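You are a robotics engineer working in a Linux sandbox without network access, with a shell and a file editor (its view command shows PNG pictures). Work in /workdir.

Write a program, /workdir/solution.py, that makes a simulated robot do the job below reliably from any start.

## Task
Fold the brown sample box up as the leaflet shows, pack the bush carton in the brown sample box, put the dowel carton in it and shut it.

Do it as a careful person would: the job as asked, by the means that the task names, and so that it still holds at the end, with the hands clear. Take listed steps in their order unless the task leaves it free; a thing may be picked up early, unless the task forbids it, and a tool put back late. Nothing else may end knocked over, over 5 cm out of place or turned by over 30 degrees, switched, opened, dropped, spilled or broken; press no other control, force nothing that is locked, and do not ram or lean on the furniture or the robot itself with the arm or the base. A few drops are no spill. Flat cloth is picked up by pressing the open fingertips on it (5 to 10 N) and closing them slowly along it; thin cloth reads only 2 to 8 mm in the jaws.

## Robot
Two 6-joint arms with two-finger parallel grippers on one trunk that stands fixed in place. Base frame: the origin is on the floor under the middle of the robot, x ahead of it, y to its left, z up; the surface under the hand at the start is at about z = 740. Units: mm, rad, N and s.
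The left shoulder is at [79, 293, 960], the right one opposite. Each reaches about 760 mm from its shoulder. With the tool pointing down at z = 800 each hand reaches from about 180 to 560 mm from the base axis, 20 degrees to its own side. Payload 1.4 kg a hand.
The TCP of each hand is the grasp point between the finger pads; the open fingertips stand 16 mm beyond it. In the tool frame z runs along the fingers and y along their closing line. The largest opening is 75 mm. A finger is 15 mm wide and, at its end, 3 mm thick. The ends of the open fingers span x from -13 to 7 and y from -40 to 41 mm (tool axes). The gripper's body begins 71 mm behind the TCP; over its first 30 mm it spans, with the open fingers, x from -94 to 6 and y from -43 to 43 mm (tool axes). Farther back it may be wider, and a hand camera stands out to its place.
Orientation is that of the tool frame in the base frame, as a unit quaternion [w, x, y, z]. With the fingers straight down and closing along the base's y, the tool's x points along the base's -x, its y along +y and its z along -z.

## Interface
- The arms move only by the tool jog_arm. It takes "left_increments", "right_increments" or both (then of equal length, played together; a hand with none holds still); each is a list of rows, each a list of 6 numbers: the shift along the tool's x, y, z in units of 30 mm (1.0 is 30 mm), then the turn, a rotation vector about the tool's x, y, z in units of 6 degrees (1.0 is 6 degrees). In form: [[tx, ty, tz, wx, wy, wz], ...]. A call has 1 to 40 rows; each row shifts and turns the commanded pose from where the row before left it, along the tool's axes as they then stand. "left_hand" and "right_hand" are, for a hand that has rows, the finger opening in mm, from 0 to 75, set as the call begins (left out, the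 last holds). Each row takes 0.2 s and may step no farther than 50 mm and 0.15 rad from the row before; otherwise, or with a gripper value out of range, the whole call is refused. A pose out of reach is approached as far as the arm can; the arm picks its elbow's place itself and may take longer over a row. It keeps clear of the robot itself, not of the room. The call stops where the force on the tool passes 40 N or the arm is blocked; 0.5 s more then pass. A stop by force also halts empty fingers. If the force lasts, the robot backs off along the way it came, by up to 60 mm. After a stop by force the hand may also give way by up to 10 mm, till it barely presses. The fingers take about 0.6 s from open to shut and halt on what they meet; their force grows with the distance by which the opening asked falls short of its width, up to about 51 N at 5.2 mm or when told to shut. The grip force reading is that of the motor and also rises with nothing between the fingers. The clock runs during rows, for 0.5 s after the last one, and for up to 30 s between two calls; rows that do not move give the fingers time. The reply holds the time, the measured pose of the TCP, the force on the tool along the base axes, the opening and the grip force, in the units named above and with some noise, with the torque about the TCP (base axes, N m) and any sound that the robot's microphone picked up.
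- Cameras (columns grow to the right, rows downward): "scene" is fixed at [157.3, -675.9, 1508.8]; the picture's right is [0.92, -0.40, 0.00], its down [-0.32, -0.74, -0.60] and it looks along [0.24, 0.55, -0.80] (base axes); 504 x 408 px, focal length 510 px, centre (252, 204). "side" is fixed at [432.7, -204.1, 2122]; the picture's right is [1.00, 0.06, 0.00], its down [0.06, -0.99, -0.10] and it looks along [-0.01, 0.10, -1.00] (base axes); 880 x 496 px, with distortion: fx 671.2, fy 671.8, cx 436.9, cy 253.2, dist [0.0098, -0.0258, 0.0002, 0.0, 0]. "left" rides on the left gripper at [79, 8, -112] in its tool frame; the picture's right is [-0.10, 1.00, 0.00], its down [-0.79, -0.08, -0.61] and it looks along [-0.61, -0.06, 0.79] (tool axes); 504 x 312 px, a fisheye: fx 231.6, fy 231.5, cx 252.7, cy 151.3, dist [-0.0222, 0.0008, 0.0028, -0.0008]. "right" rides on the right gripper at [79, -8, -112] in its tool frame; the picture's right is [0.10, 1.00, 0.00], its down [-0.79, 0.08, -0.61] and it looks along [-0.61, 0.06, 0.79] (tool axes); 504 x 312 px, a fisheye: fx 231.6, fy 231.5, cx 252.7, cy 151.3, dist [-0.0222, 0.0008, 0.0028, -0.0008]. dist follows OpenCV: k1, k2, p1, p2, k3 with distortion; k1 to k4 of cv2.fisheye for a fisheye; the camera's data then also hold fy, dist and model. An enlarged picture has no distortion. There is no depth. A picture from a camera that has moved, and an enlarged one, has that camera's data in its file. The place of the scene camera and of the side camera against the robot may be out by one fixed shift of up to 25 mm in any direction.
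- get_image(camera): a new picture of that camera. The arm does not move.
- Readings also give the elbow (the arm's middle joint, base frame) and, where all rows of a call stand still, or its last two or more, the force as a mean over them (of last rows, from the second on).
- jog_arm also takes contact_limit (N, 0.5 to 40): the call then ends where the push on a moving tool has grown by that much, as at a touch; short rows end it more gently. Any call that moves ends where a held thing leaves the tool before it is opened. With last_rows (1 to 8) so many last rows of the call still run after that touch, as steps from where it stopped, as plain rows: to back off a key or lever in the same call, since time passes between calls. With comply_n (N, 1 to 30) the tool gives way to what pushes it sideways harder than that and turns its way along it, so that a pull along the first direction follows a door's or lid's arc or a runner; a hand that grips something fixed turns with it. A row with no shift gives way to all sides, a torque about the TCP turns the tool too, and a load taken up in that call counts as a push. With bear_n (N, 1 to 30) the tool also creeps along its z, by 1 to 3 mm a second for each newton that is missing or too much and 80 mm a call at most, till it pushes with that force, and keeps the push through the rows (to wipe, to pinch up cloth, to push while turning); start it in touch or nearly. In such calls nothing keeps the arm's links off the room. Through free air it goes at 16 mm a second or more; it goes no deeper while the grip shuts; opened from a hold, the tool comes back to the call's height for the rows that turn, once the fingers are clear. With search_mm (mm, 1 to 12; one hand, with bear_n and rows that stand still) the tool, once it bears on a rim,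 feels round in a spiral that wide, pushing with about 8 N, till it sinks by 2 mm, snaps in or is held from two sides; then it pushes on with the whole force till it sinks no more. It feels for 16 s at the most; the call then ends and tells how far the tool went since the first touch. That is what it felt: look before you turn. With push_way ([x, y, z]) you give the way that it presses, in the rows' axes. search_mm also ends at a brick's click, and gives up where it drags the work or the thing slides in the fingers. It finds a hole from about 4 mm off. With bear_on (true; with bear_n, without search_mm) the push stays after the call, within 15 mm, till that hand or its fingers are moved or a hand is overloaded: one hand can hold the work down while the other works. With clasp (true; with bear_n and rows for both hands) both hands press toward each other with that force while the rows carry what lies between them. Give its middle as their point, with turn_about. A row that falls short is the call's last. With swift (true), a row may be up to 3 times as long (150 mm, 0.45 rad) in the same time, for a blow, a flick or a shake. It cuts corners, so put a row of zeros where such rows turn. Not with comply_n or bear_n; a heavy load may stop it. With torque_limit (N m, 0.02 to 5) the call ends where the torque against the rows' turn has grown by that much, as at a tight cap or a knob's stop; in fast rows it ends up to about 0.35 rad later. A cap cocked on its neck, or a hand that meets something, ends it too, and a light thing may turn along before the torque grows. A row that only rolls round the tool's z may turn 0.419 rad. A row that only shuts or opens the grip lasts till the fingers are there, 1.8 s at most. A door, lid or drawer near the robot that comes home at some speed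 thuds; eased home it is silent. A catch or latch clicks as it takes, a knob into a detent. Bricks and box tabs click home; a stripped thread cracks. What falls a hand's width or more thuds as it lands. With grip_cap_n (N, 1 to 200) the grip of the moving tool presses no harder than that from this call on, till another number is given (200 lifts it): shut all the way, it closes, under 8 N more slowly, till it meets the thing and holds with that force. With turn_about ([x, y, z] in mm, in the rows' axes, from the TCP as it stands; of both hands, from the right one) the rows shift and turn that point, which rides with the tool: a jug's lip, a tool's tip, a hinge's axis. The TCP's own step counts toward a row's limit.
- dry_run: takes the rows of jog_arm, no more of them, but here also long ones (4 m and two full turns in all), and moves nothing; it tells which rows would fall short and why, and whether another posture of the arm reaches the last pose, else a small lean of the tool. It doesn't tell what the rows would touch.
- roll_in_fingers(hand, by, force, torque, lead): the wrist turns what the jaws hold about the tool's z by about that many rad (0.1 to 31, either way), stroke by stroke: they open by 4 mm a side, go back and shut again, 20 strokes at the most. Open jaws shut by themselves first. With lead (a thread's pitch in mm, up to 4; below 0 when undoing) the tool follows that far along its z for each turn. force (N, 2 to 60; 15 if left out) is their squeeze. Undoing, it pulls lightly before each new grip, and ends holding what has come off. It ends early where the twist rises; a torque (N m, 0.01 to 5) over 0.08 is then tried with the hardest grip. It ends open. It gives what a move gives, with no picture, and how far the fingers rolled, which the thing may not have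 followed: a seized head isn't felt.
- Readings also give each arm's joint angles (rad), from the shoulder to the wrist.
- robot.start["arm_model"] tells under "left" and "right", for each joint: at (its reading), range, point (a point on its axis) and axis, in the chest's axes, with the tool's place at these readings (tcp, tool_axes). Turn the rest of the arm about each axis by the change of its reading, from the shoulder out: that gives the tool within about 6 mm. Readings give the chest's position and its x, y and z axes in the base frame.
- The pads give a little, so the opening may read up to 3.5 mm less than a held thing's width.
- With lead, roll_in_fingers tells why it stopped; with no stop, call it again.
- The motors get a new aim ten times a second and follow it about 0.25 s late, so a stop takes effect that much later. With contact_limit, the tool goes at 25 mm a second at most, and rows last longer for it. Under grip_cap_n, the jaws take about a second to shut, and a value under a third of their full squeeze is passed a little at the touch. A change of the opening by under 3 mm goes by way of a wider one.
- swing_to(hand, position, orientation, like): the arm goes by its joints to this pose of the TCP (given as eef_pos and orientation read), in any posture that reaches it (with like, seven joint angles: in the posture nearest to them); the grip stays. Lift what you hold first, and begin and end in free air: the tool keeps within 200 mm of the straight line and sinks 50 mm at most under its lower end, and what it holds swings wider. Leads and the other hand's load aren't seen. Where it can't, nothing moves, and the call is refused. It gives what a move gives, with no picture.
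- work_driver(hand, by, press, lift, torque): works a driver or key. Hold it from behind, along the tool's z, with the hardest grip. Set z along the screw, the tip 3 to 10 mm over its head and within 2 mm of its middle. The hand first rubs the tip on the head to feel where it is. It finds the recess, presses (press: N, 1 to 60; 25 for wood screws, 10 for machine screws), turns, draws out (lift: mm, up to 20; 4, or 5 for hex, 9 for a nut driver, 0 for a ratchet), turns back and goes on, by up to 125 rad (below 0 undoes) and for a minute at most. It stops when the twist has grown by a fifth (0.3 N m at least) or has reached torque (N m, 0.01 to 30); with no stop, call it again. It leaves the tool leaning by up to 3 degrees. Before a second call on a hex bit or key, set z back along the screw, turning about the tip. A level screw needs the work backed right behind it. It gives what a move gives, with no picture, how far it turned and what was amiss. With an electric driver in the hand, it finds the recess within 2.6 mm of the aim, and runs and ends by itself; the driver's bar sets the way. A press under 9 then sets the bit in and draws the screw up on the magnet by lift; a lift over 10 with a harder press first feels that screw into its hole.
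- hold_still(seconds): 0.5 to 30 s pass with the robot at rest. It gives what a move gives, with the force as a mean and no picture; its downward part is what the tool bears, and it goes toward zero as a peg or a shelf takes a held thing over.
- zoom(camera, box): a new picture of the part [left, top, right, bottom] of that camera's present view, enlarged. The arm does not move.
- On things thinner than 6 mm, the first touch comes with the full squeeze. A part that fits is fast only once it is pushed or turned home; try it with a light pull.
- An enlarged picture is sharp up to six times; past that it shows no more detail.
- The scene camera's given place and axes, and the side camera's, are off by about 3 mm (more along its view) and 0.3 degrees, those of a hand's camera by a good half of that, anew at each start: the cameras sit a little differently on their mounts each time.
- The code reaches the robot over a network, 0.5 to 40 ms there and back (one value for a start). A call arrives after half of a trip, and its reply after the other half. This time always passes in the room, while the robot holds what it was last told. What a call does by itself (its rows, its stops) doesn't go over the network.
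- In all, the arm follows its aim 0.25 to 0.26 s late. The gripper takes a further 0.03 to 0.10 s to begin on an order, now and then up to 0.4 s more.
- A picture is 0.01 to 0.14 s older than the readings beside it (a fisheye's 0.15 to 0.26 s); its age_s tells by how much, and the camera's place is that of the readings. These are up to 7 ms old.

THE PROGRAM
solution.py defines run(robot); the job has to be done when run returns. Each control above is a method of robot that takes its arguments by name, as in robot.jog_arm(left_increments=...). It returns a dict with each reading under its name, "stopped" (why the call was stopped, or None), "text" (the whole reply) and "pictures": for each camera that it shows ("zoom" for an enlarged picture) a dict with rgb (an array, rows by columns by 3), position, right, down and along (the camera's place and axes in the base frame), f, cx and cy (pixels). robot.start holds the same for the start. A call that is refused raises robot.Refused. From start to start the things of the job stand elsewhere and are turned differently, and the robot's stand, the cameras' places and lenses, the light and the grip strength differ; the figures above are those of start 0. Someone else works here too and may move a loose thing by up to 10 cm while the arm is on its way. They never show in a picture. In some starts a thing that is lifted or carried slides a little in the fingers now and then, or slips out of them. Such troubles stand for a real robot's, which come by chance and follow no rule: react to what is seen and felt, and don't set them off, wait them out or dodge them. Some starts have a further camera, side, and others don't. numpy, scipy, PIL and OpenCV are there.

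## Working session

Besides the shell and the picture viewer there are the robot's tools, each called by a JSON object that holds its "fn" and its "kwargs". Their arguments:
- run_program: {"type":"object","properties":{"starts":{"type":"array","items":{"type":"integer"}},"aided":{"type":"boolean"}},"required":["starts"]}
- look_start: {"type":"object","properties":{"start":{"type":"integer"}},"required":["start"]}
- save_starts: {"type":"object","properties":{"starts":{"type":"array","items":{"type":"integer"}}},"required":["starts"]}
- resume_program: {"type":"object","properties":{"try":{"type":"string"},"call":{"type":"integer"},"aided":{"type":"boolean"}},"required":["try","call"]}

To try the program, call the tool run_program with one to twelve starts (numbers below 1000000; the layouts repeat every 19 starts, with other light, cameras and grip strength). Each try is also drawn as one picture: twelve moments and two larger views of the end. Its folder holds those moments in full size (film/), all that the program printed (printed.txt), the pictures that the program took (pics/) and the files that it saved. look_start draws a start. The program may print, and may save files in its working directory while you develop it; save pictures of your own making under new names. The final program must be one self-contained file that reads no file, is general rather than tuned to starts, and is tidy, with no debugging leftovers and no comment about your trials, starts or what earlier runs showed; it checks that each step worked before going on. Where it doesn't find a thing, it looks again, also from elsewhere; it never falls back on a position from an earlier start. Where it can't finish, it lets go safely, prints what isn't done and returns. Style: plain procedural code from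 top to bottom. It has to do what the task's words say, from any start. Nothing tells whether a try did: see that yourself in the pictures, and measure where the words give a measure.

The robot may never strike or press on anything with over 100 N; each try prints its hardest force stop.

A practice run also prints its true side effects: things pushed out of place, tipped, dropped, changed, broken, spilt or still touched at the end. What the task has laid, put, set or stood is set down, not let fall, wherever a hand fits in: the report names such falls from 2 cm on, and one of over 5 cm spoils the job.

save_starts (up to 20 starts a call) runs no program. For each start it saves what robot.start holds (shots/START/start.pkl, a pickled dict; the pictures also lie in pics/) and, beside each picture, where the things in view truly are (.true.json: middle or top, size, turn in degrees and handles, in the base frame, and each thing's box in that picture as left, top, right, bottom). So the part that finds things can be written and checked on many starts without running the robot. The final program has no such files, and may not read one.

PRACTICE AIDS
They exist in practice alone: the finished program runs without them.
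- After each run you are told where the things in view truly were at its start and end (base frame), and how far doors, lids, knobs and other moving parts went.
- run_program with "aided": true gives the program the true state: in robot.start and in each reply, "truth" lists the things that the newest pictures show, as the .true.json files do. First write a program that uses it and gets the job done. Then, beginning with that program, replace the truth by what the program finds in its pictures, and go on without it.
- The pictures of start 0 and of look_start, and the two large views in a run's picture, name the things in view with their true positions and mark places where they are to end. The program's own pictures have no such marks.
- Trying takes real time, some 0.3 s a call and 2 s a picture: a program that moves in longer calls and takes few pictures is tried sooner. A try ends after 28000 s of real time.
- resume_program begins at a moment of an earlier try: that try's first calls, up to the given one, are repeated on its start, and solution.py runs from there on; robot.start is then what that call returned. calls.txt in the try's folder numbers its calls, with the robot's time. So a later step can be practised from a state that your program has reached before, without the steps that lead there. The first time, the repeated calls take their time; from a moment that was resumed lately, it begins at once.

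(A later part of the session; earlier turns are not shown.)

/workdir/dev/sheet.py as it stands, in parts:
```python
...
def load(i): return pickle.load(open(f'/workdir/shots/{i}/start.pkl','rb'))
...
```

{"fn": "run_program", "kwargs": {"starts": [0]}}

```text
start 0: the program ran to its end; ended at 28 s after 21 calls; force stops 0; side effects: none; picture: runs/003_start0/film.png
truly, at the start (base frame, mm): brown sample box middle [389.0, -144.0, 741.0], turned -175.0 degrees; bush carton middle [468.0, 199.0, 748.0], turned 18.0 degrees; brown sample box inside top [389.0, -146.0, 743.0], turned -175.0 degrees; dowel carton middle [366.0, 298.0, 748.0], turned -1.0 degrees; brown sample box inner wall middle [376.0, 21.0, 741.0], turned to -0.0 degrees (shut 90.0, open 0.0); brown sample box wall top middle [378.0, -10.0, 741.0], turned to -0.0 degrees (shut 90.0, open 0.0); brown sample box right side middle [270.0, -154.0, 741.0], turned to -0.0 degrees (shut 90.0, open 0.0); brown sample box right front ear middle [262.0, -52.0, 741.0], turned to -0.0 degrees (shut 90.0, open 0.0); brown sample box front wall middle [381.0, -40.0, 741.0], turned to -0.0 degrees (shut 90.0, open 0.0); brown sample box right back ear middle [279.0, -256.0, 741.0], turned to 0.0 degrees (shut 90.0, open 0.0); brown sample box left front ear middle [499.0, -32.0, 741.0], turned to -0.0 degrees (shut 90.0, open 0.0); brown sample box back wall middle [398.0, -248.0, 741.0], turned to -0.0 degrees (shut 90.0, open 0.0); brown sample box left side middle [508.0, -135.0, 741.0], turned to -0.0 degrees (shut 90.0, open 0.0); brown sample box right lid wing middle [298.0, -359.0, 741.0], turned to 0.0 degrees (shut 90.0, open 0.0); brown sample box lid middle [406.0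, -347.0, 741.0], turned to 0.0 degrees (shut 90.0, open 0.0); brown sample box left back ear middle [516.0, -237.0, 741.0], turned to 0.0 degrees (shut 90.0, open 0.0)
truly, at the end (base frame, mm): brown sample box middle [389.0, -144.0, 741.0], turned -175.0 degrees; bush carton middle [468.0, 199.0, 748.0], turned 18.0 degrees; brown sample box inside top [389.0, -146.0, 743.0], turned -175.0 degrees; dowel carton middle [366.0, 298.0, 748.0], turned -1.0 degrees; brown sample box right side middle [270.0, -154.0, 741.0], turned to -0.0 degrees (shut 90.0, open 0.0); brown sample box right front ear middle [262.0, -52.0, 741.0], turned to -0.0 degrees (shut 90.0, open 0.0); brown sample box right back ear middle [279.0, -256.0, 741.0], turned to 0.0 degrees (shut 90.0, open 0.0); brown sample box front wall middle [381.0, -40.0, 741.0], turned to -0.0 degrees (shut 90.0, open 0.0); brown sample box wall top middle [378.0, -10.0, 741.0], turned to -0.0 degrees (shut 90.0, open 0.0); brown sample box inner wall middle [376.0, 21.0, 741.0], turned to -0.0 degrees (shut 90.0, open 0.0); brown sample box back wall middle [398.0, -248.0, 741.0], turned to -0.0 degrees (shut 90.0, open 0.0); brown sample box right lid wing middle [298.0, -359.0, 741.0], turned to 0.0 degrees (shut 90.0, open 0.0); brown sample box left side middle [508.0, -135.0, 741.0], turned to -0.0 degrees (shut 90.0, open 0.0); brown sample box left front ear middle [499.0, -32.0, 741.0], turned to -0.0 degrees (shut 90.0, open 0.0); brown sample box lid middle [406.0, -347.0, 741.0], turned to 0.0 degrees (shut 90.0, open 0.0); brown sample box left back ear middle [516.0, -237.0, 741.0], turned to 0.0 degrees (shut 90.0, open 0.0)
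truly, parts that move: brown sample box inner wall turns from 90 (shut) to 0 (open) degrees: -0 at the start, -0 to -0 on the way, -0 at the end; brown sample box wall top turns from 90 (shut) to 0 (open) degrees: -0 at the start, -0 to -0 on the way, -0 at the end; brown sample box right side turns from 90 (shut) to 0 (open) degrees: -0 at the start, -0 to -0 on the way, -0 at the end; brown sample box right front ear turns from 90 (shut) to 0 (open) degrees: -0 at the start, -0 to -0 on the way, -0 at the end; brown sample box front wall turns from 90 (shut) to 0 (open) degrees: -0 at the start, -0 to -0 on the way, -0 at the end; brown sample box right back ear turns from 90 (shut) to 0 (open) degrees: 0 at the start, 0 to 0 on the way, 0 at the end; brown sample box left front ear turns from 90 (shut) to 0 (open) degrees: -0 at the start, -0 to -0 on the way, -0 at the end; brown sample box back wall turns from 90 (shut) to 0 (open) degrees: -0 at the start, -0 to -0 on the way, -0 at the end
text', 'time_s', 'left_eef_pos', 'left_orientation', 'left_force', 'left_mean force', 'left_wrist_torque', 'left_width', 'left_gripper_force', 'left_joint angles', 'left_elbow', 'right_eef_pos', 'right_orientation', 'right_force', 'right_mean force', 'right_wrist_torque', 'right_width', 'right_gripper_force', 'right_joint angles', 'right_elbow', "right joints allow a turn about the tool's z of", 'chest position', 'chest axes', 'pictures']
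0.39 1.9 [255.5, -97.9, 1019.6] [0.002, -0.001, 1.0, 0.0] [-0.1, 1.1, -0.1] None [] 0
0.65 2.8 [255.5, -97.9, 1019.6] [0.002, -0.001, 1.0, 0.0] [0.2, 0.1, 0.2] None [] 0
0.48 3.8 [255.5, -97.9, 1019.6] [0.002, -0.001, 1.0, 0.0] [0.1, 0.2, 0.5] None [] 0
0.33 4.5 [285.0, -98.6, 1019.7] [0.002, 0.0, 1.0, 0.0] [-3.3, -1.5, -2.3] None [] 0
0.47 5.2 [319.3, -94.9, 1018.1] [0.013, 0.0, 1.0, 0.007] [-5.2, -2.6, -4.7] None [] 0
0.61 5.9 [319.4, -94.9, 1018.2] [0.014, 0.0, 1.0, 0.007] [-2.1, -0.1, -2.2] None [] 0
0.37 6.7 [286.8, -99.2, 1018.5] [0.003, -0.001, 1.0, 0.0] [5.5, 2.8, 3.3] None [] 0
0.55 7.4 [256.3, -99.3, 1018.2] [0.0, -0.001, 1.0, -0.002] [2.4, 0.1, 1.1] None [] 0
0.54 8.1 [225.8, -99.0, 1017.7] [0.0, -0.001, 1.0, -0.002] [4.6, 2.9, 2.7] None [] 0
0.53 8.9 [224.8, -98.9, 1015.4] [-0.002, -0.002, 1.0, -0.003] [2.0, 1.3, 0.3] None [] 0
0.48 9.6 [225.6, -98.2, 1013.7] [0.0, -0.002, 1.0, -0.001] [2.4, 1.7, 2.4] None [] 0
0.42 10.3 [225.8, -98.6, 1011.4] [-0.001, -0.001, 1.0, -0.002] [2.4, 1.8, 1.7] None [] 0
0.61 11.1 [225.8, -98.6, 1009.9] [0.0, -0.001, 1.0, -0.002] [0.2, 0.4, 0.6] None [] 0
0.44 11.8 [225.1, -98.7, 1010.2] [-0.001, -0.001, 1.0, -0.002] [0.2, -0.2, 0.0] None [] 0
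0.46 12.5 [225.3, -98.0, 1013.2] [0.001, -0.001, 1.0, -0.001] [0.3, -1.3, -2.1] None [] 0
0.41 13.2 [225.3, -98.1, 1015.0] [0.001, -0.001, 1.0, 0.0] [0.1, -1.0, -0.9] None [] 0
0.36 14.0 [225.7, -98.2, 1017.0] [0.002, -0.001, 1.0, 0.0] [-0.6, -0.3, -0.8] None [] 0
3.85 22.5 [225.7, -97.5, 899.8] [0.003, 0.001, 1.0, 0.003] [0.5, 0.7, 0.6] None [] 0
2.86 28.0 [225.6, -97.7, 899.7] [0.003, 0.001, 1.0, 0.002] [1.1, -0.4, 0.8] None [] 0
0.3979043960571289 {'stopped': None, 'text': "right hand would fall short: row 5, 6, 7, 8, 9, 10 (row 5: the arm would meet the robot's body; short by 8.0 mm and 0.0 rad; another posture of the arm reaches the last pose)", 'right hand would fall short': "row 5, 6, 7, 8, 9, 10 (row 5: the arm would meet the robot's body; short by 8.0 mm and 0.0 rad; another posture of the arm reaches the last pose)", 'pictures': {}}
```

```bash
cd /workdir; head -32 runs/003_start0/printed.txt | cut -c1-400
```

```text
/workdir/runs/003_start0 ['Refused', 'start']
0.59 1.0 [255.5, -97.9, 1019.6] [0.002, -0.001, 1.0, 0.0] [-0.3, -0.5, 0.5] None [] 0
time_s: 1.0
left_eef_pos: [357.4, 165.2, 951.1]
left_orientation: [-0.002, 0.002, 1.0, -0.004]
left_force: [-0.3, -0.3, -0.3]
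left_mean force: [-0.25, -0.05, 0.11]
left_wrist_torque: [0.0, 0.02, -0.03]
left_width: 75.0
left_gripper_force: 0.1
left_joint angles: [0.372, 0.37, 0.0, 1.499, 1.274, 1.562, 0.37]
left_elbow: [168.0, 258.1, 1206.1]
right_eef_pos: [255.5, -97.9, 1019.6]
right_orientation: [0.002, -0.001, 1.0, 0.0]
right_force: [-0.3, -0.5, 0.5]
right_mean force: [0.17, -0.17, 0.09]
right_wrist_torque: [-0.04, 0.0, 0.0]
right_width: 75.0
right_gripper_force: 0.1
right_joint angles: [0.702, 0.168, 0.0, 1.485, 1.487, 1.573, 0.7]
right_elbow: [109.1, -259.0, 1220.0]
right joints allow a turn about the tool's z of: [1.396, -2.967]
chest position: [-0.1, 0.1, 960.1]
chest axes: [[1.0, 0.0, 0.0], [0.0, 1.0, 0.0], [0.0, 0.0, 1.0]]
['stopped', 'text', 'time_s', 'left_eef_pos', 'left_orientation', 'left_force', 'left_mean force', 'left_wrist_torque', 'left_width', 'left_gripper_force', 'left_joint angles', 'left_elbow', 'right_eef_pos', 'right_orientation', 'right_force', 'right_mean force', 'right_wrist_torque', 'right_width', 'right_gripper_force', 'right_joint angles', 'right_elbow', "right joints allow a turn about the to
0.39 1.9 [255.5, -97.9, 1019.6] [0.002, -0.001, 1.0, 0.0] [-0.1, 1.1, -0.1] None [] 0
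0.65 2.8 [255.5, -97.9, 1019.6] [0.002, -0.001, 1.0, 0.0] [0.2, 0.1, 0.2] None [] 0
0.48 3.8 [255.5, -97.9, 1019.6] [0.002, -0.001, 1.0, 0.0] [0.1, 0.2, 0.5] None [] 0
0.33 4.5 [285.0, -98.6, 1019.7] [0.002, 0.0, 1.0, 0.0] [-3.3, -1.5, -2.3] None [] 0
0.47 5.2 [319.3, -94.9, 1018.1] [0.013, 0.0, 1.0, 0.007] [-5.2, -2.6, -4.7] None [] 0
0.61 5.9 [319.4, -94.9, 1018.2] [0.014, 0.0, 1.0, 0.007] [-2.1, -0.1, -2.2] None [] 0
0.37 6.7 [286.8, -99.2, 1018.5] [0.003, -0.001, 1.0, 0.0] [5.5, 2.8, 3.3] None [] 0
```

View /workdir/runs/003_start0/film.png

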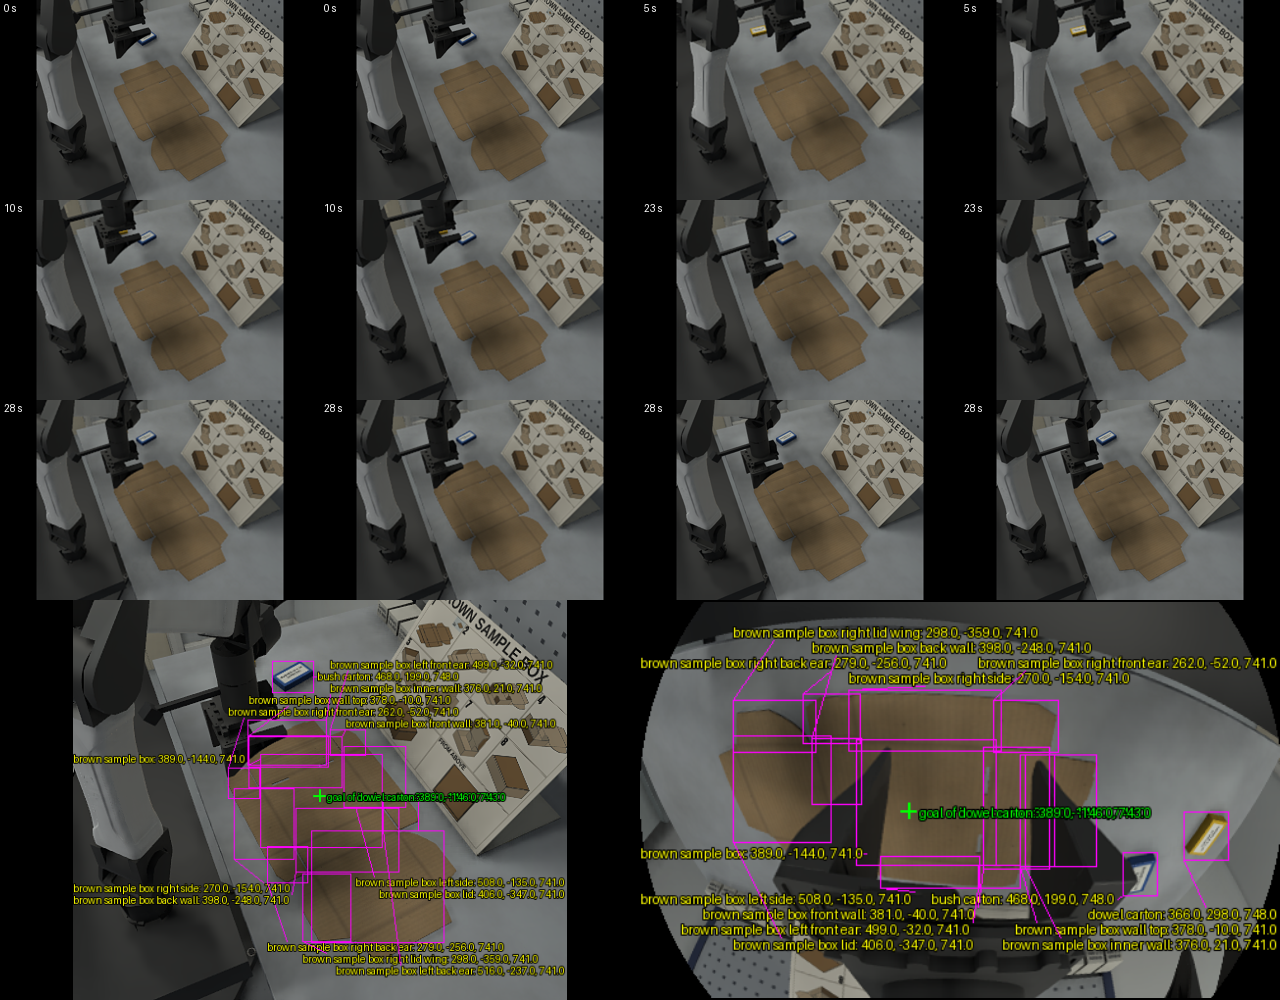

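```bash
cd /workdir; python3 - <<'E'
import json,glob,numpy as np,collections
from scipy.optimize import least_squares
A=collections.defaultdict(list)
for i in range(19):
    T={}
    for f in glob.glob(f'/workdir/shots/{i}/pics/*.true.json'):
        for t in json.load(open(f))['things']: T[t['name']]=t
    for n,t in T.items():
        if 'sample' in n:
            for k in ('centre','pivot','top'):
                if k in t: A[(n[17:],k)].append((i,t[k][:2]))
            if 'handles' in t: A[(n[17:],'handle')].append((i,t['handles'][0][:2]))
    A['pose'].append(T['brown sample box']['centre'][:2]+[np.radians(T['brown sample box']['yaw'])])
P=np.array(A.pop('pose'));keys=sorted(A)
def res(x):
    p=x[:57].reshape(19,3);L=x[57:].reshape(-1,2);r=[]
    for k,l in zip(keys,L):
        for i,w in A[k]:
            c,s=np.cos(p[i,2]),np.sin(p[i,2])
            r+=[p[i,0]+c*l[0]-s*l[1]-w[0],p[i,1]+s*l[0]+c*l[1]-w[1]]
    r+=list(L[keys.index(('','centre'))]*100)+[L[keys.index(('lid','centre'))][0]*100]
    return r
s=least_squares(res,np.r_[P.ravel(),np.zeros(2*len(keys))])
for k,l in zip(keys,s.x[57:].reshape(-1,2)): print(k,len(A[k]),l.round(1))
np.save('dev/true_poses.npy',s.x[:57].reshape(19,3)); print(np.std(s.fun))
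E
cat > solution.py <<'E'
import numpy as np, cv2, time, os, pickle
def run(robot):
    out=[]
    for y in range(115,370,60):
        for x in range(150,400,75):
            out.append(robot.zoom(camera='scene',box=[x,y,x+84,y+68])['pictures']['zoom'])
    pickle.dump(out,open('z.pkl','wb'))
E
```

```text
('', 'centre') 19 [-0. -0.]
('back wall', 'centre') 19 [-1.000e-01  1.044e+02]
('back wall', 'pivot') 19 [-0.  76.7]
('front wall', 'centre') 15 [ 1.000e-01 -1.042e+02]
('front wall', 'pivot') 15 [ -0.1 -76.5]
('inner wall', 'centre') 14 [  -0.  -165.5]
('inner wall', 'handle') 14 [   0.  -184.6]
('inner wall', 'pivot') 14 [-1.000e-01 -1.384e+02]
('inside', 'top') 19 [0.  1.7]
('left back ear', 'centre') 18 [-119.   102.6]
('left back ear', 'handle') 18 [-108.1  125.3]
('left back ear', 'pivot') 18 [-119.7   73.3]
('left front ear', 'centre') 15 [-119.  -102.5]
('left front ear', 'handle') 15 [-108.1 -125. ]
('left front ear', 'pivot') 15 [-119.8  -73.1]
('left lid wing', 'centre') 9 [-108.   206.7]
('left lid wing', 'handle') 9 [-126.2  219.9]
('left lid wing', 'pivot') 9 [-87.  203.5]
('left side', 'centre') 16 [-119.2   -0. ]
('left side', 'pivot') 16 [-91.5  -0. ]
('lid', 'centre') 18 [ -0.  203.4]
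('lid', 'pivot') 18 [  0.  131.7]
('lid flap', 'centre') 4 [  0. 298.]
('lid flap', 'handle') 4 [-2.000e-01  3.138e+02]
('lid flap', 'pivot') 4 [ -0.3 274.8]
('right back ear', 'centre') 19 [119.1 102.7]
('right back ear', 'handle') 19 [114.7 125.3]
('right back ear', 'pivot') 19 [119.7  73.4]
('right front ear', 'centre') 16 [ 119.  -102.5]
('right front ear', 'handle') 16 [ 114.7 -125.1]
('right front ear', 'pivot') 16 [119.7 -73.2]
('right lid wing', 'centre') 14 [108.  206.6]
('right lid wing', 'handle') 14 [126.  219.9]
('right lid wing', 'pivot') 14 [ 87.  203.5]
('right side', 'centre') 18 [1.191e+02 1.000e-01]
('right side', 'pivot') 18 [91.5  0.1]
('wall top', 'centre') 15 [ 1.000e-01 -1.351e+02]
('wall top', 'pivot') 15 [ 1.000e-01 -1.315e+02]
0.2757387464612558
```

{"fn": "run_program", "kwargs": {"starts": [0]}}

```text
start 0: the program crashed; ended at 0 s after 17 calls; force stops 0; side effects: none; picture: runs/004_start0/film.png
truly, at the start (base frame, mm): brown sample box middle [389.0, -144.0, 741.0], turned -175.0 degrees; bush carton middle [468.0, 199.0, 748.0], turned 18.0 degrees; brown sample box inside top [389.0, -146.0, 743.0], turned -175.0 degrees; dowel carton middle [366.0, 298.0, 748.0], turned -1.0 degrees; brown sample box inner wall middle [376.0, 21.0, 741.0], turned to -0.0 degrees (shut 90.0, open 0.0); brown sample box wall top middle [378.0, -10.0, 741.0], turned to -0.0 degrees (shut 90.0, open 0.0); brown sample box right side middle [270.0, -154.0, 741.0], turned to -0.0 degrees (shut 90.0, open 0.0); brown sample box right front ear middle [262.0, -52.0, 741.0], turned to -0.0 degrees (shut 90.0, open 0.0); brown sample box front wall middle [381.0, -40.0, 741.0], turned to -0.0 degrees (shut 90.0, open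 0.0); brown sample box right back ear middle [279.0, -256.0, 741.0], turned to 0.0 degrees (shut 90.0, open 0.0); brown sample box left front ear middle [499.0, -32.0, 741.0], turned to -0.0 degrees (shut 90.0, open 0.0); brown sample box back wall middle [398.0, -248.0, 741.0], turned to -0.0 degrees (shut 90.0, open 0.0); brown sample box left side middle [508.0, -135.0, 741.0], turned to -0.0 degrees (shut 90.0, open 0.0); brown sample box right lid wing middle [298.0, -359.0, 741.0], turned to 0.0 degrees (shut 90.0, open 0.0); brown sample box lid middle [406.0, -347.0, 741.0], turned to 0.0 degrees (shut 90.0, open 0.0); brown sample box left back ear middle [516.0, -237.0, 741.0], turned to 0.0 degrees (shut 90.0, open 0.0)
truly, at the end (base frame, mm): brown sample box middle [389.0, -144.0, 741.0], turned -175.0 degrees; bush carton middle [468.0, 199.0, 748.0], turned 18.0 degrees; brown sample box inside top [389.0, -146.0, 743.0], turned -175.0 degrees; dowel carton middle [366.0, 298.0, 748.0], turned -1.0 degrees; brown sample box inner wall middle [376.0, 21.0, 741.0], turned to -0.0 degrees (shut 90.0, open 0.0); brown sample box wall top middle [378.0, -10.0, 741.0], turned to -0.0 degrees (shut 90.0, open 0.0); brown sample box right side middle [270.0, -154.0, 741.0], turned to -0.0 degrees (shut 90.0, open 0.0); brown sample box right front ear middle [262.0, -52.0, 741.0], turned to -0.0 degrees (shut 90.0, open 0.0); brown sample box front wall middle [381.0, -40.0, 741.0], turned to -0.0 degrees (shut 90.0, open 0.0); brown sample box right back ear middle [279.0, -256.0, 741.0], turned to 0.0 degrees (shut 90.0, open 0.0); brown sample box left front ear middle [499.0, -32.0, 741.0], turned to -0.0 degrees (shut 90.0, open 0.0); brown sample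 box back wall middle [398.0, -248.0, 741.0], turned to -0.0 degrees (shut 90.0, open 0.0); brown sample box left side middle [508.0, -135.0, 741.0], turned to -0.0 degrees (shut 90.0, open 0.0); brown sample box right lid wing middle [298.0, -359.0, 741.0], turned to 0.0 degrees (shut 90.0, open 0.0); brown sample box lid middle [406.0, -347.0, 741.0], turned to 0.0 degrees (shut 90.0, open 0.0); brown sample box left back ear middle [516.0, -237.0, 741.0], turned to 0.0 degrees (shut 90.0, open 0.0)
truly, parts that move: brown sample box inner wall turns from 90 (shut) to 0 (open) degrees: -0 at the start, -0 to -0 on the way, -0 at the end; brown sample box wall top turns from 90 (shut) to 0 (open) degrees: -0 at the start, -0 to -0 on the way, -0 at the end; brown sample box right side turns from 90 (shut) to 0 (open) degrees: -0 at the start, -0 to -0 on the way, -0 at the end; brown sample box right front ear turns from 90 (shut) to 0 (open) degrees: -0 at the start, -0 to -0 on the way, -0 at the end; brown sample box front wall turns from 90 (shut) to 0 (open) degrees: -0 at the start, -0 to -0 on the way, -0 at the end; brown sample box right back ear turns from 90 (shut) to 0 (open) degrees: 0 at the start, 0 to 0 on the way, 0 at the end; brown sample box left front ear turns from 90 (shut) to 0 (open) degrees: -0 at the start, -0 to -0 on the way, -0 at the end; brown sample box back wall turns from 90 (shut) to 0 (open) degrees: -0 at the start, -0 to -0 on the way, -0 at the end
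Traceback (most recent call last):
  File "solution.py", line 6, in run
    out.append(robot.zoom(camera='scene',box=[x,y,x+84,y+68])['pictures']['zoom'])
               ~~~~~~~~~~^^^^^^^^^^^^^^^^^^^^^^^^^^^^^^^^^^^^
Refused: 423 is not a number from 0 to 408
```

```bash
cd /workdir; cat > dev/ortho0.py <<'E'
import json,glob,numpy as np,cv2
P=np.load('dev/true_poses.npy')[0]
s=3.0
xs=np.arange(-170,170,1/s);ys=np.arange(-215,345,1/s)
X,Y=np.meshgrid(xs,ys)
c,sn=np.cos(P[2]),np.sin(P[2])
W=np.stack([P[0]+c*X-sn*Y,P[1]+sn*X+c*Y,np.full_like(X,743)],-1)
out=np.zeros(X.shape+(3,),np.uint8)
for f in sorted(glob.glob('runs/004_start0/pics/*zoom.png')):
    m=json.load(open(f[:-3]+'json'));im=cv2.imread(f)
    D=W-np.array(m['position'])
    z=D@m['along'];u=m['cx']+m['f']*(D@m['right'])/z-0.5;v=m['cy']+m['f']*(D@m['down'])/z-0.5
    ok=(u>2)&(u<501)&(v>2)&(v<405)
    out[ok]=cv2.remap(im,u.astype('f4'),v.astype('f4'),cv2.INTER_LINEAR)[ok]
out=cv2.convertScaleAbs(out,alpha=1.7)
cv2.imwrite('dev/v/ortho.png',out)
E
python3 dev/ortho0.py
```

```text
(no output)
```

View /workdir/dev/v/ortho.png

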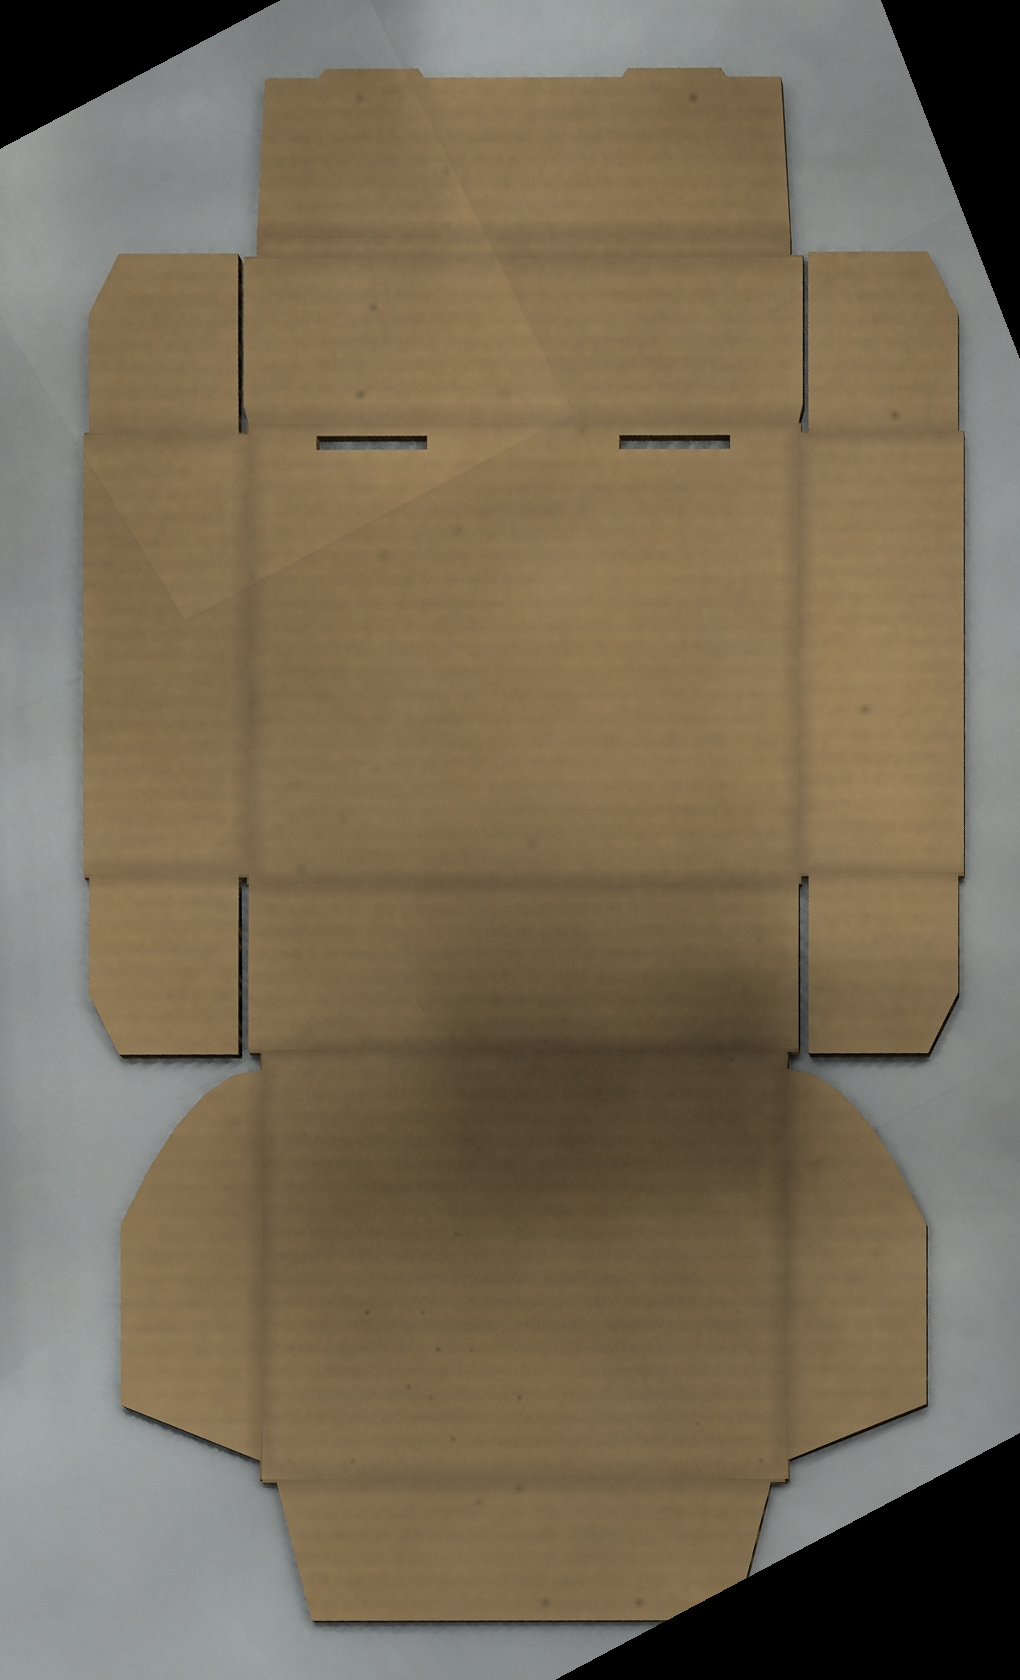

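```bash
cd /workdir
cat > dev/geo.py <<'E'
import numpy as np, cv2
from scipy.spatial.transform import Rotation as Rot

def mirror(poly):
    return [(-x, y) for x, y in poly[::-1]]
def both(half):
    return half + mirror(half)
def flip(poly):
    return [(x, -y) for x, y in poly[::-1]]
SIDE = [(91.5, -73.8), (146.8, -73.8), (146.8, 73.8), (91.5, 73.8)]
EAR = [(94.6, 73.3), (144.8, 73.3), (144.8, 112.5), (135.0, 133.2), (94.6, 133.2)]
WING = [(87, 138.2), (93.5, 139.8), (100.5, 143.3), (109, 150), (117, 158.3), (126, 172.5), (134.2, 189.5), (134.2, 249.6), (87, 268.3)]
# name: parent, point on the crease, crease direction, outline
PANELS = {
    'base': (None, (0, 0), (1, 0), both([(91.5, -76.5), (91.5, 76.5)])),
    'side+': ('base', (91.5, 0), (0, -1), SIDE),
    'side-': ('base', (-91.5, 0), (0, 1), mirror(SIDE)),
    'fear+': ('side+', (0, -73.3), (-1, 0), flip(EAR)),
    'fear-': ('side-', (0, -73.3), (-1, 0), mirror(flip(EAR))),
    'bear+': ('side+', (0, 73.3), (1, 0), EAR),
    'bear-': ('side-', (0, 73.3), (1, 0), mirror(EAR)),
    'front': ('base', (0, -76.5), (-1, 0), both([(92.8, -132.2), (92.8, -76.5)])),
    'top': ('front', (0, -131.5), (-1, 0), both([(88.7, -138.4), (88.7, -131.5)])),
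    'inner': ('top', (0, -138.4), (-1, 0), both([(33, -192.1), (34.7, -195), (65.8, -195), (67.5, -192.1), (86, -192.1), (88.6, -138.4)])),
    'back': ('base', (0, 76.5), (1, 0), both([(91.5, 76.5), (91.5, 132.2)])),
    'lid': ('back', (0, 131.7), (1, 0), both([(87.7, 131.7), (87.7, 275)])),
    'wing+': ('lid', (87, 0), (0, -1), WING),
    'wing-': ('lid', (-87, 0), (0, 1), mirror(WING)),
    'flap': ('lid', (0, 274.8), (1, 0), both([(82.3, 274.8), (70.3, 321.5)])),
}
def pose(R=np.eye(3), p=(0, 0, 0)):
    T = np.eye(4); T[:3, :3] = R; T[:3, 3] = p
    return T
def rot(v):
    return cv2.Rodrigues(np.asarray(v, float))[0]
def rotvec(R):
    return Rot.from_matrix(R).as_rotvec()
def turn(axis, point, angle):
    R = rot(np.asarray(axis, float) * angle)
    return pose(R, point - R @ np.asarray(point, float))
def inv(T):
    return pose(T[:3, :3].T, -T[:3, :3].T @ T[:3, 3])
def apply(T, P):
    return np.asarray(P, float) @ T[:3, :3].T + T[:3, 3]
def panel_frames(ang):
    F = {}
    for n, (par, pt, ax, _) in PANELS.items():
        F[n] = np.eye(4) if par is None else F[par] @ turn((*ax, 0), (*pt, 1.5), np.radians(ang.get(n, 0)))
    return F
def flat_pose(x, y, yaw, z=740):
    return pose(rot([0, 0, yaw]), (x, y, z))
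def cam_pose(pic):
    R = np.array([pic['right'], pic['down'], pic['along']]).T
    u, _, vt = np.linalg.svd(R)
    return pose(u @ vt, pic['position'])
def pixels(pic, Pc):
    x, y, z = Pc[..., 0], Pc[..., 1], Pc[..., 2]
    model = pic.get('model')
    if model == 'fisheye':
        r = np.hypot(x, y) + 1e-9
        t = np.arctan2(r, z); k = pic['dist']
        s = t * (1 + t**2 * (k[0] + t**2 * (k[1] + t**2 * (k[2] + t**2 * k[3])))) / r
        a, b = x * s, y * s
    else:
        z = np.maximum(z, 1e-3)
        a, b = x / z, y / z
        if 'dist' in pic:
            k1, k2, p1, p2, k3 = pic['dist']
            r2 = np.minimum(a * a + b * b, 2.0)
            g = 1 + r2 * (k1 + r2 * (k2 + r2 * k3))
            a, b = a * g + 2 * p1 * a * b + p2 * (r2 + 2 * a * a), b * g + p1 * (r2 + 2 * b * b) + 2 * p2 * a * b
    return np.stack([pic['cx'] - 0.5 + pic['f'] * a, pic['cy'] - 0.5 + pic.get('fy', pic['f']) * b], -1)
E
cat > dev/lib.py <<'E'
import numpy as np, cv2, pickle, time
from geo import *
H = ('left', 'right')
class S: pass
def read_pose(r, h):
    w, x, y, z = r[h + '_orientation']
    return pose(Rot.from_quat([x, y, z, w]).as_matrix(), r[h + '_eef_pos'])
def init(robot):
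    S.robot = robot; S.r = robot.start; S.n = 0; S.log = []
    S.cmd = {h: read_pose(S.r, h) for h in H}
def tool(p, z=(0, 0, -1), x=(-1, 0, 0)):
    z = np.array(z, float); z /= np.linalg.norm(z)
    x = np.array(x, float); x -= z * (x @ z); x /= np.linalg.norm(x)
    return pose(np.array([x, np.cross(z, x), z]).T, p)
def between(A, B, t):
    return pose(A[:3, :3] @ rot(rotvec(A[:3, :3].T @ B[:3, :3]) * t), A[:3, 3] + (B[:3, 3] - A[:3, 3]) * t)
def densify(A, path, step, astep):
    out = []
    for B in path:
        n = int(max(1, np.ceil(np.linalg.norm(B[:3, 3] - A[:3, 3]) / step), np.ceil(np.linalg.norm(rotvec(A[:3, :3].T @ B[:3, :3])) / astep)))
        out += [between(A, B, (k + 1) / n) for k in range(n)]; A = B
    return out
def rows(A, path):
    out = []
    for B in path:
        D = inv(A) @ B
        out.append([float(v) for v in np.r_[D[:3, 3] / 30, np.degrees(rotvec(D[:3, :3])) / 6]]); A = B
    return out
def move(step=25, astep=0.12, still=0, grip={}, opts={}, **paths):
    P = {h: densify(S.cmd[h], p if isinstance(p, list) else [p], step, astep) for h, p in paths.items()}
    n = max(len(p) for p in P.values()) + still
    P = {h: p + [p[-1]] * (n - len(p)) for h, p in P.items()}
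    for k in range(0, n, 40):
        a = {h + '_increments': rows(S.cmd[h], p[k:k + 40]) for h, p in P.items()}
        a.update({h + '_hand': g for h, g in grip.items()})
        S.r = S.robot.jog_arm(**a, **opts); S.n += 1
        for h, p in P.items(): S.cmd[h] = p[k:k + 40][-1]
        if S.r['stopped']:
            print('STOP', S.n, S.r['stopped'])
            for h in P: S.cmd[h] = read_pose(S.r, h)
            break
    return S.r
def snap(cam, box=None, tag=''):
    r = S.robot.get_image(camera=cam) if box is None else S.robot.zoom(camera=cam, box=[int(b) for b in box])
    S.n += 1
    p = list(r['pictures'].values())[0]
    S.truth = r.get('truth')
    S.log.append(dict(n=S.n, cam=cam, tag=tag, pic=p, r={k: v for k, v in S.r.items() if k not in ('pictures', 'text')}, cmd=dict(S.cmd), truth=S.truth))
    return p
def save(): pickle.dump(S.log, open('log.pkl', 'wb'))
E
cat > solution.py <<'E'
import sys; sys.path.insert(0,'/workdir/dev')
from lib import *
def run(robot):
    init(robot)
    rng=np.random.default_rng(1)
    sc=robot.start['pictures']['scene']
    move(left=tool((300,400,930)))
    C=np.array([389,-170,743.])
    for k in range(30):
        yaw=rng.uniform(-1.2,1.2)+0.3; tilt=rot(np.r_[rng.uniform(-0.5,0.5),rng.uniform(-0.5,0.3),0])
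        R=tilt@rot([0,0,yaw])@tool((0,0,0))[:3,:3]
        p=C+np.r_[rng.uniform(-70,20),rng.uniform(-100,100),rng.uniform(50,150)]
        T=pose(R,p)
        d=robot.dry_run(right_increments=rows(S.cmd['right'],densify(S.cmd['right'],[T],40,0.14)))
        if 'short' in d['text']: print(k,d['text'][:150]); continue
        move(right=T,still=2)
        snap('right')
        if k%4==0:
            u=pixels(sc,apply(inv(cam_pose(sc)),apply(T,[-20,0,-30])))
            snap('scene',[max(0,u[0]-60),max(0,u[1]-50),u[0]+60,u[1]+50])
        D=inv(T)@read_pose(S.r,'right')
        print(k,(T[:3,:3]@D[:3,3]).round(1),np.degrees(rotvec(D[:3,:3])).round(1),S.r['right_mean force'])
    save()
E
```

```text
(no output)
```

{"fn": "run_program", "kwargs": {"starts": [0]}}

```text
start 0: the program ran to its end; ended at 88 s after 97 calls; force stops 0; side effects: none; picture: runs/005_start0/film.png
truly, at the start (base frame, mm): brown sample box middle [389.0, -144.0, 741.0], turned -175.0 degrees; bush carton middle [468.0, 199.0, 748.0], turned 18.0 degrees; brown sample box inside top [389.0, -146.0, 743.0], turned -175.0 degrees; dowel carton middle [366.0, 298.0, 748.0], turned -1.0 degrees; brown sample box inner wall middle [376.0, 21.0, 741.0], turned to -0.0 degrees (shut 90.0, open 0.0); brown sample box wall top middle [378.0, -10.0, 741.0], turned to -0.0 degrees (shut 90.0, open 0.0); brown sample box right side middle [270.0, -154.0, 741.0], turned to -0.0 degrees (shut 90.0, open 0.0); brown sample box right front ear middle [262.0, -52.0, 741.0], turned to -0.0 degrees (shut 90.0, open 0.0); brown sample box front wall middle [381.0, -40.0, 741.0], turned to -0.0 degrees (shut 90.0, open 0.0); brown sample box right back ear middle [279.0, -256.0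, 741.0], turned to 0.0 degrees (shut 90.0, open 0.0); brown sample box left front ear middle [499.0, -32.0, 741.0], turned to -0.0 degrees (shut 90.0, open 0.0); brown sample box back wall middle [398.0, -248.0, 741.0], turned to -0.0 degrees (shut 90.0, open 0.0); brown sample box left side middle [508.0, -135.0, 741.0], turned to -0.0 degrees (shut 90.0, open 0.0); brown sample box right lid wing middle [298.0, -359.0, 741.0], turned to 0.0 degrees (shut 90.0, open 0.0); brown sample box lid middle [406.0, -347.0, 741.0], turned to 0.0 degrees (shut 90.0, open 0.0); brown sample box left back ear middle [516.0, -237.0, 741.0], turned to 0.0 degrees (shut 90.0, open 0.0)
truly, at the end (base frame, mm): brown sample box middle [389.0, -144.0, 741.0], turned -175.0 degrees; bush carton middle [468.0, 199.0, 748.0], turned 18.0 degrees; brown sample box inside top [389.0, -146.0, 743.0], turned -175.0 degrees; dowel carton middle [366.0, 298.0, 748.0], turned -1.0 degrees; brown sample box front wall middle [381.0, -40.0, 741.0], turned to -0.0 degrees (shut 90.0, open 0.0); brown sample box wall top middle [378.0, -10.0, 741.0], turned to -0.0 degrees (shut 90.0, open 0.0); brown sample box inner wall middle [376.0, 21.0, 741.0], turned to -0.0 degrees (shut 90.0, open 0.0); brown sample box right front ear middle [262.0, -52.0, 741.0], turned to -0.0 degrees (shut 90.0, open 0.0); brown sample box right side middle [270.0, -154.0, 741.0], turned to -0.0 degrees (shut 90.0, open 0.0); brown sample box left front ear middle [499.0, -32.0, 741.0], turned to -0.0 degrees (shut 90.0, open 0.0); brown sample box left side middle [508.0, -135.0, 741.0], turned to -0.0 degrees (shut 90.0, open 0.0); brown sample box back wall middle [398.0, -248.0, 741.0], turned to -0.0 degrees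 (shut 90.0, open 0.0); brown sample box right back ear middle [279.0, -256.0, 741.0], turned to 0.0 degrees (shut 90.0, open 0.0); brown sample box left back ear middle [516.0, -237.0, 741.0], turned to 0.0 degrees (shut 90.0, open 0.0); brown sample box lid middle [406.0, -347.0, 741.0], turned to 0.0 degrees (shut 90.0, open 0.0); brown sample box right lid wing middle [298.0, -359.0, 741.0], turned to 0.0 degrees (shut 90.0, open 0.0)
truly, parts that move: brown sample box inner wall turns from 90 (shut) to 0 (open) degrees: -0 at the start, -0 to -0 on the way, -0 at the end; brown sample box wall top turns from 90 (shut) to 0 (open) degrees: -0 at the start, -0 to -0 on the way, -0 at the end; brown sample box right side turns from 90 (shut) to 0 (open) degrees: -0 at the start, -0 to -0 on the way, -0 at the end; brown sample box right front ear turns from 90 (shut) to 0 (open) degrees: -0 at the start, -0 to -0 on the way, -0 at the end; brown sample box front wall turns from 90 (shut) to 0 (open) degrees: -0 at the start, -0 to -0 on the way, -0 at the end; brown sample box right back ear turns from 90 (shut) to 0 (open) degrees: 0 at the start, 0 to 0 on the way, 0 at the end; brown sample box left front ear turns from 90 (shut) to 0 (open) degrees: -0 at the start, -0 to -0 on the way, -0 at the end; brown sample box back wall turns from 90 (shut) to 0 (open) degrees: -0 at the start, -0 to -0 on the way, -0 at the end
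0 [ 1.2 -0.4  1.4] [ 0.2 -0.2 -0.2] [0.32, 0.35, 1.27]
1 [-0.9  0.5  0.9] [-0.3 -0.3  0.3] [-2.67, -2.16, -0.23]
2 [ 0.2 -0.  -0.7] [ 0.1  0.5 -0.5] [2.76, 0.25, 0.06]
3 [-1.3 -0.5  0.4] [-0.5  0.2 -0.2] [-1.41, -1.36, -0.25]
4 [1.5 0.8 0. ] [0.4 0.5 0.1] [3.16, 1.13, 0.0]
5 [-0.4  0.1  0.4] [-0.2 -0.2 -0.3] [-3.27, -2.48, -0.65]
6 [-0.4 -0.4 -1. ] [ 0.3 -0.1 -0.5] [2.64, 1.27, 0.08]
7 [0.4 0.6 1.3] [-0.3 -0.2  0.6] [-4.77, -3.1, -0.52]
8 [-1.  -0.3 -2. ] [ 0.4  0.4 -0.6] [1.65, 0.09, -0.16]
9 right hand would fall short: row 6 (row 6: joint 4 at its end (1 is at the shoulder); short by 9.0 mm and 0.052 rad; no clear posture reaches the last
10 [0.4 0.8 1.3] [-0.4 -0.2  0.3] [-3.29, -2.97, 0.4]
11 [ 0.7 -1.2  0.6] [ 0.3 -0.5  0.3] [-4.44, -0.61, -0.34]
12 [ 0.4  0.9 -2. ] [-0.2  0.1  0.4] [2.81, 2.03, -0.27]
13 [1.3 0.9 2. ] [ 0.6 -0.1 -0.5] [-0.17, 0.11, 1.59]
14 [0.8 0.2 1. ] [-0.1 -0.2 -0.1] [-3.08, -2.93, 0.6]
15 [-0.3  1.4 -0.7] [-0.4  0.4 -0.4] [1.92, 2.46, -1.05]
16 [ 0.  -0.1 -1.6] [ 0.4  0.1 -0.2] [0.82, 0.49, -0.26]
17 [2.2 1.5 1.1] [ 0.3 -0.7  0.4] [0.82, 0.29, 0.53]
18 [ 0.  -0.1 -1.4] [-0.2  0.2  0.5] [2.52, 1.96, -0.56]
19 [0.9 0.1 0.3] [ 0.1 -0.1 -0. ] [-2.77, -3.45, 0.63]
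20 [ 0.5  0.4 -0.2] [ 0.4 -0.2 -0. ] [2.45, 0.86, 0.18]
21 [-1.5 -0.  -2.8] [ 0.   0.1 -0.2] [-0.5, -1.25, -0.97]
22 [ 0.1 -0.6  0.2] [0.4 0.2 0.3] [-3.85, -1.6, -0.77]
23 [ 0.   0.1 -0.3] [ 0.2  0.  -0.3] [2.62, 0.37, -0.62]
24 [0.1 0.5 0.5] [ 0.5 -0.5 -0.4] [-2.97, -0.56, 0.67]
25 [-0.3  0.  -1.3] [-0.2 -0.2  0.5] [2.74, 1.07, -0.39]
26 [ 0.3  1.4 -1.5] [ 0.   0.  -0.3] [1.75, 0.62, -0.38]
27 [ 1.  -0.6  0.7] [ 0.5 -0.5  0.3] [0.01, -0.42, -0.19]
28 [ 0.4 -0.4  0.7] [ 0.4 -0.4 -0.6] [1.34, 0.21, 1.07]
29 [0.5 0.7 0.6] [-0.1 -0.2  0.6] [-0.81, -0.91, 0.97]
```

```bash
cd /workdir; cat > dev/viz.py <<'E'
import numpy as np,cv2,pickle
from geo import *
def draw_box(im,pic,C,B,ang={},col=(0,255,0),sc=1):
    F=panel_frames(ang)
    for n,(_,_,_,poly) in PANELS.items():
        P=np.array([(x,y,3.) for x,y in poly+poly[:1]])
        P=np.concatenate([np.linspace(a,b,8) for a,b in zip(P[:-1],P[1:])])
        u=(pixels(pic,apply(inv(C)@B@F[n],P))+0.5)*sc-0.5
        cv2.polylines(im,[np.round(np.clip(u,-5e3,5e3)*16).astype(np.int32)],False,col,1,cv2.LINE_AA,4)
def bgr(pic,sc=1,gain=1.4):
    im=cv2.convertScaleAbs(pic['rgb'][:,:,::-1],alpha=gain)
    return cv2.resize(im,None,fx=sc,fy=sc,interpolation=cv2.INTER_CUBIC if sc>1 else cv2.INTER_AREA) if sc!=1 else im.copy()
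def label(im,t):
    cv2.putText(im,str(t),(3,14),0,0.5,(0,0,255),1,cv2.LINE_AA); return im
def grid(ims,n,out='/workdir/dev/v/a.png'):
    H=max(i.shape[0] for i in ims);W=max(i.shape[1] for i in ims)
    ims=[cv2.copyMakeBorder(i,0,H-i.shape[0],0,W-i.shape[1],0) for i in ims]
    while len(ims)%n: ims.append(np.zeros_like(ims[0]))
    cv2.imwrite(out,np.vstack([np.hstack(ims[k:k+n]) for k in range(0,len(ims),n)]))
E
cd dev; python3 - <<'E'
from viz import *
L=pickle.load(open('../runs/005_start0/log.pkl','rb'));B=flat_pose(*np.load('true_poses.npy')[0])
ims=[]
for e in [e for e in L if e['cam']=='right'][:6]:
    im=bgr(e['pic'],1.2);draw_box(im,e['pic'],cam_pose(e['pic']),B,sc=1.2);ims.append(im)
grid(ims,3)
grid([bgr(e['pic'],1,2.8) for e in L if e['cam']=='scene'],4,'v/b.png')
E
```

```text
(no output)
```

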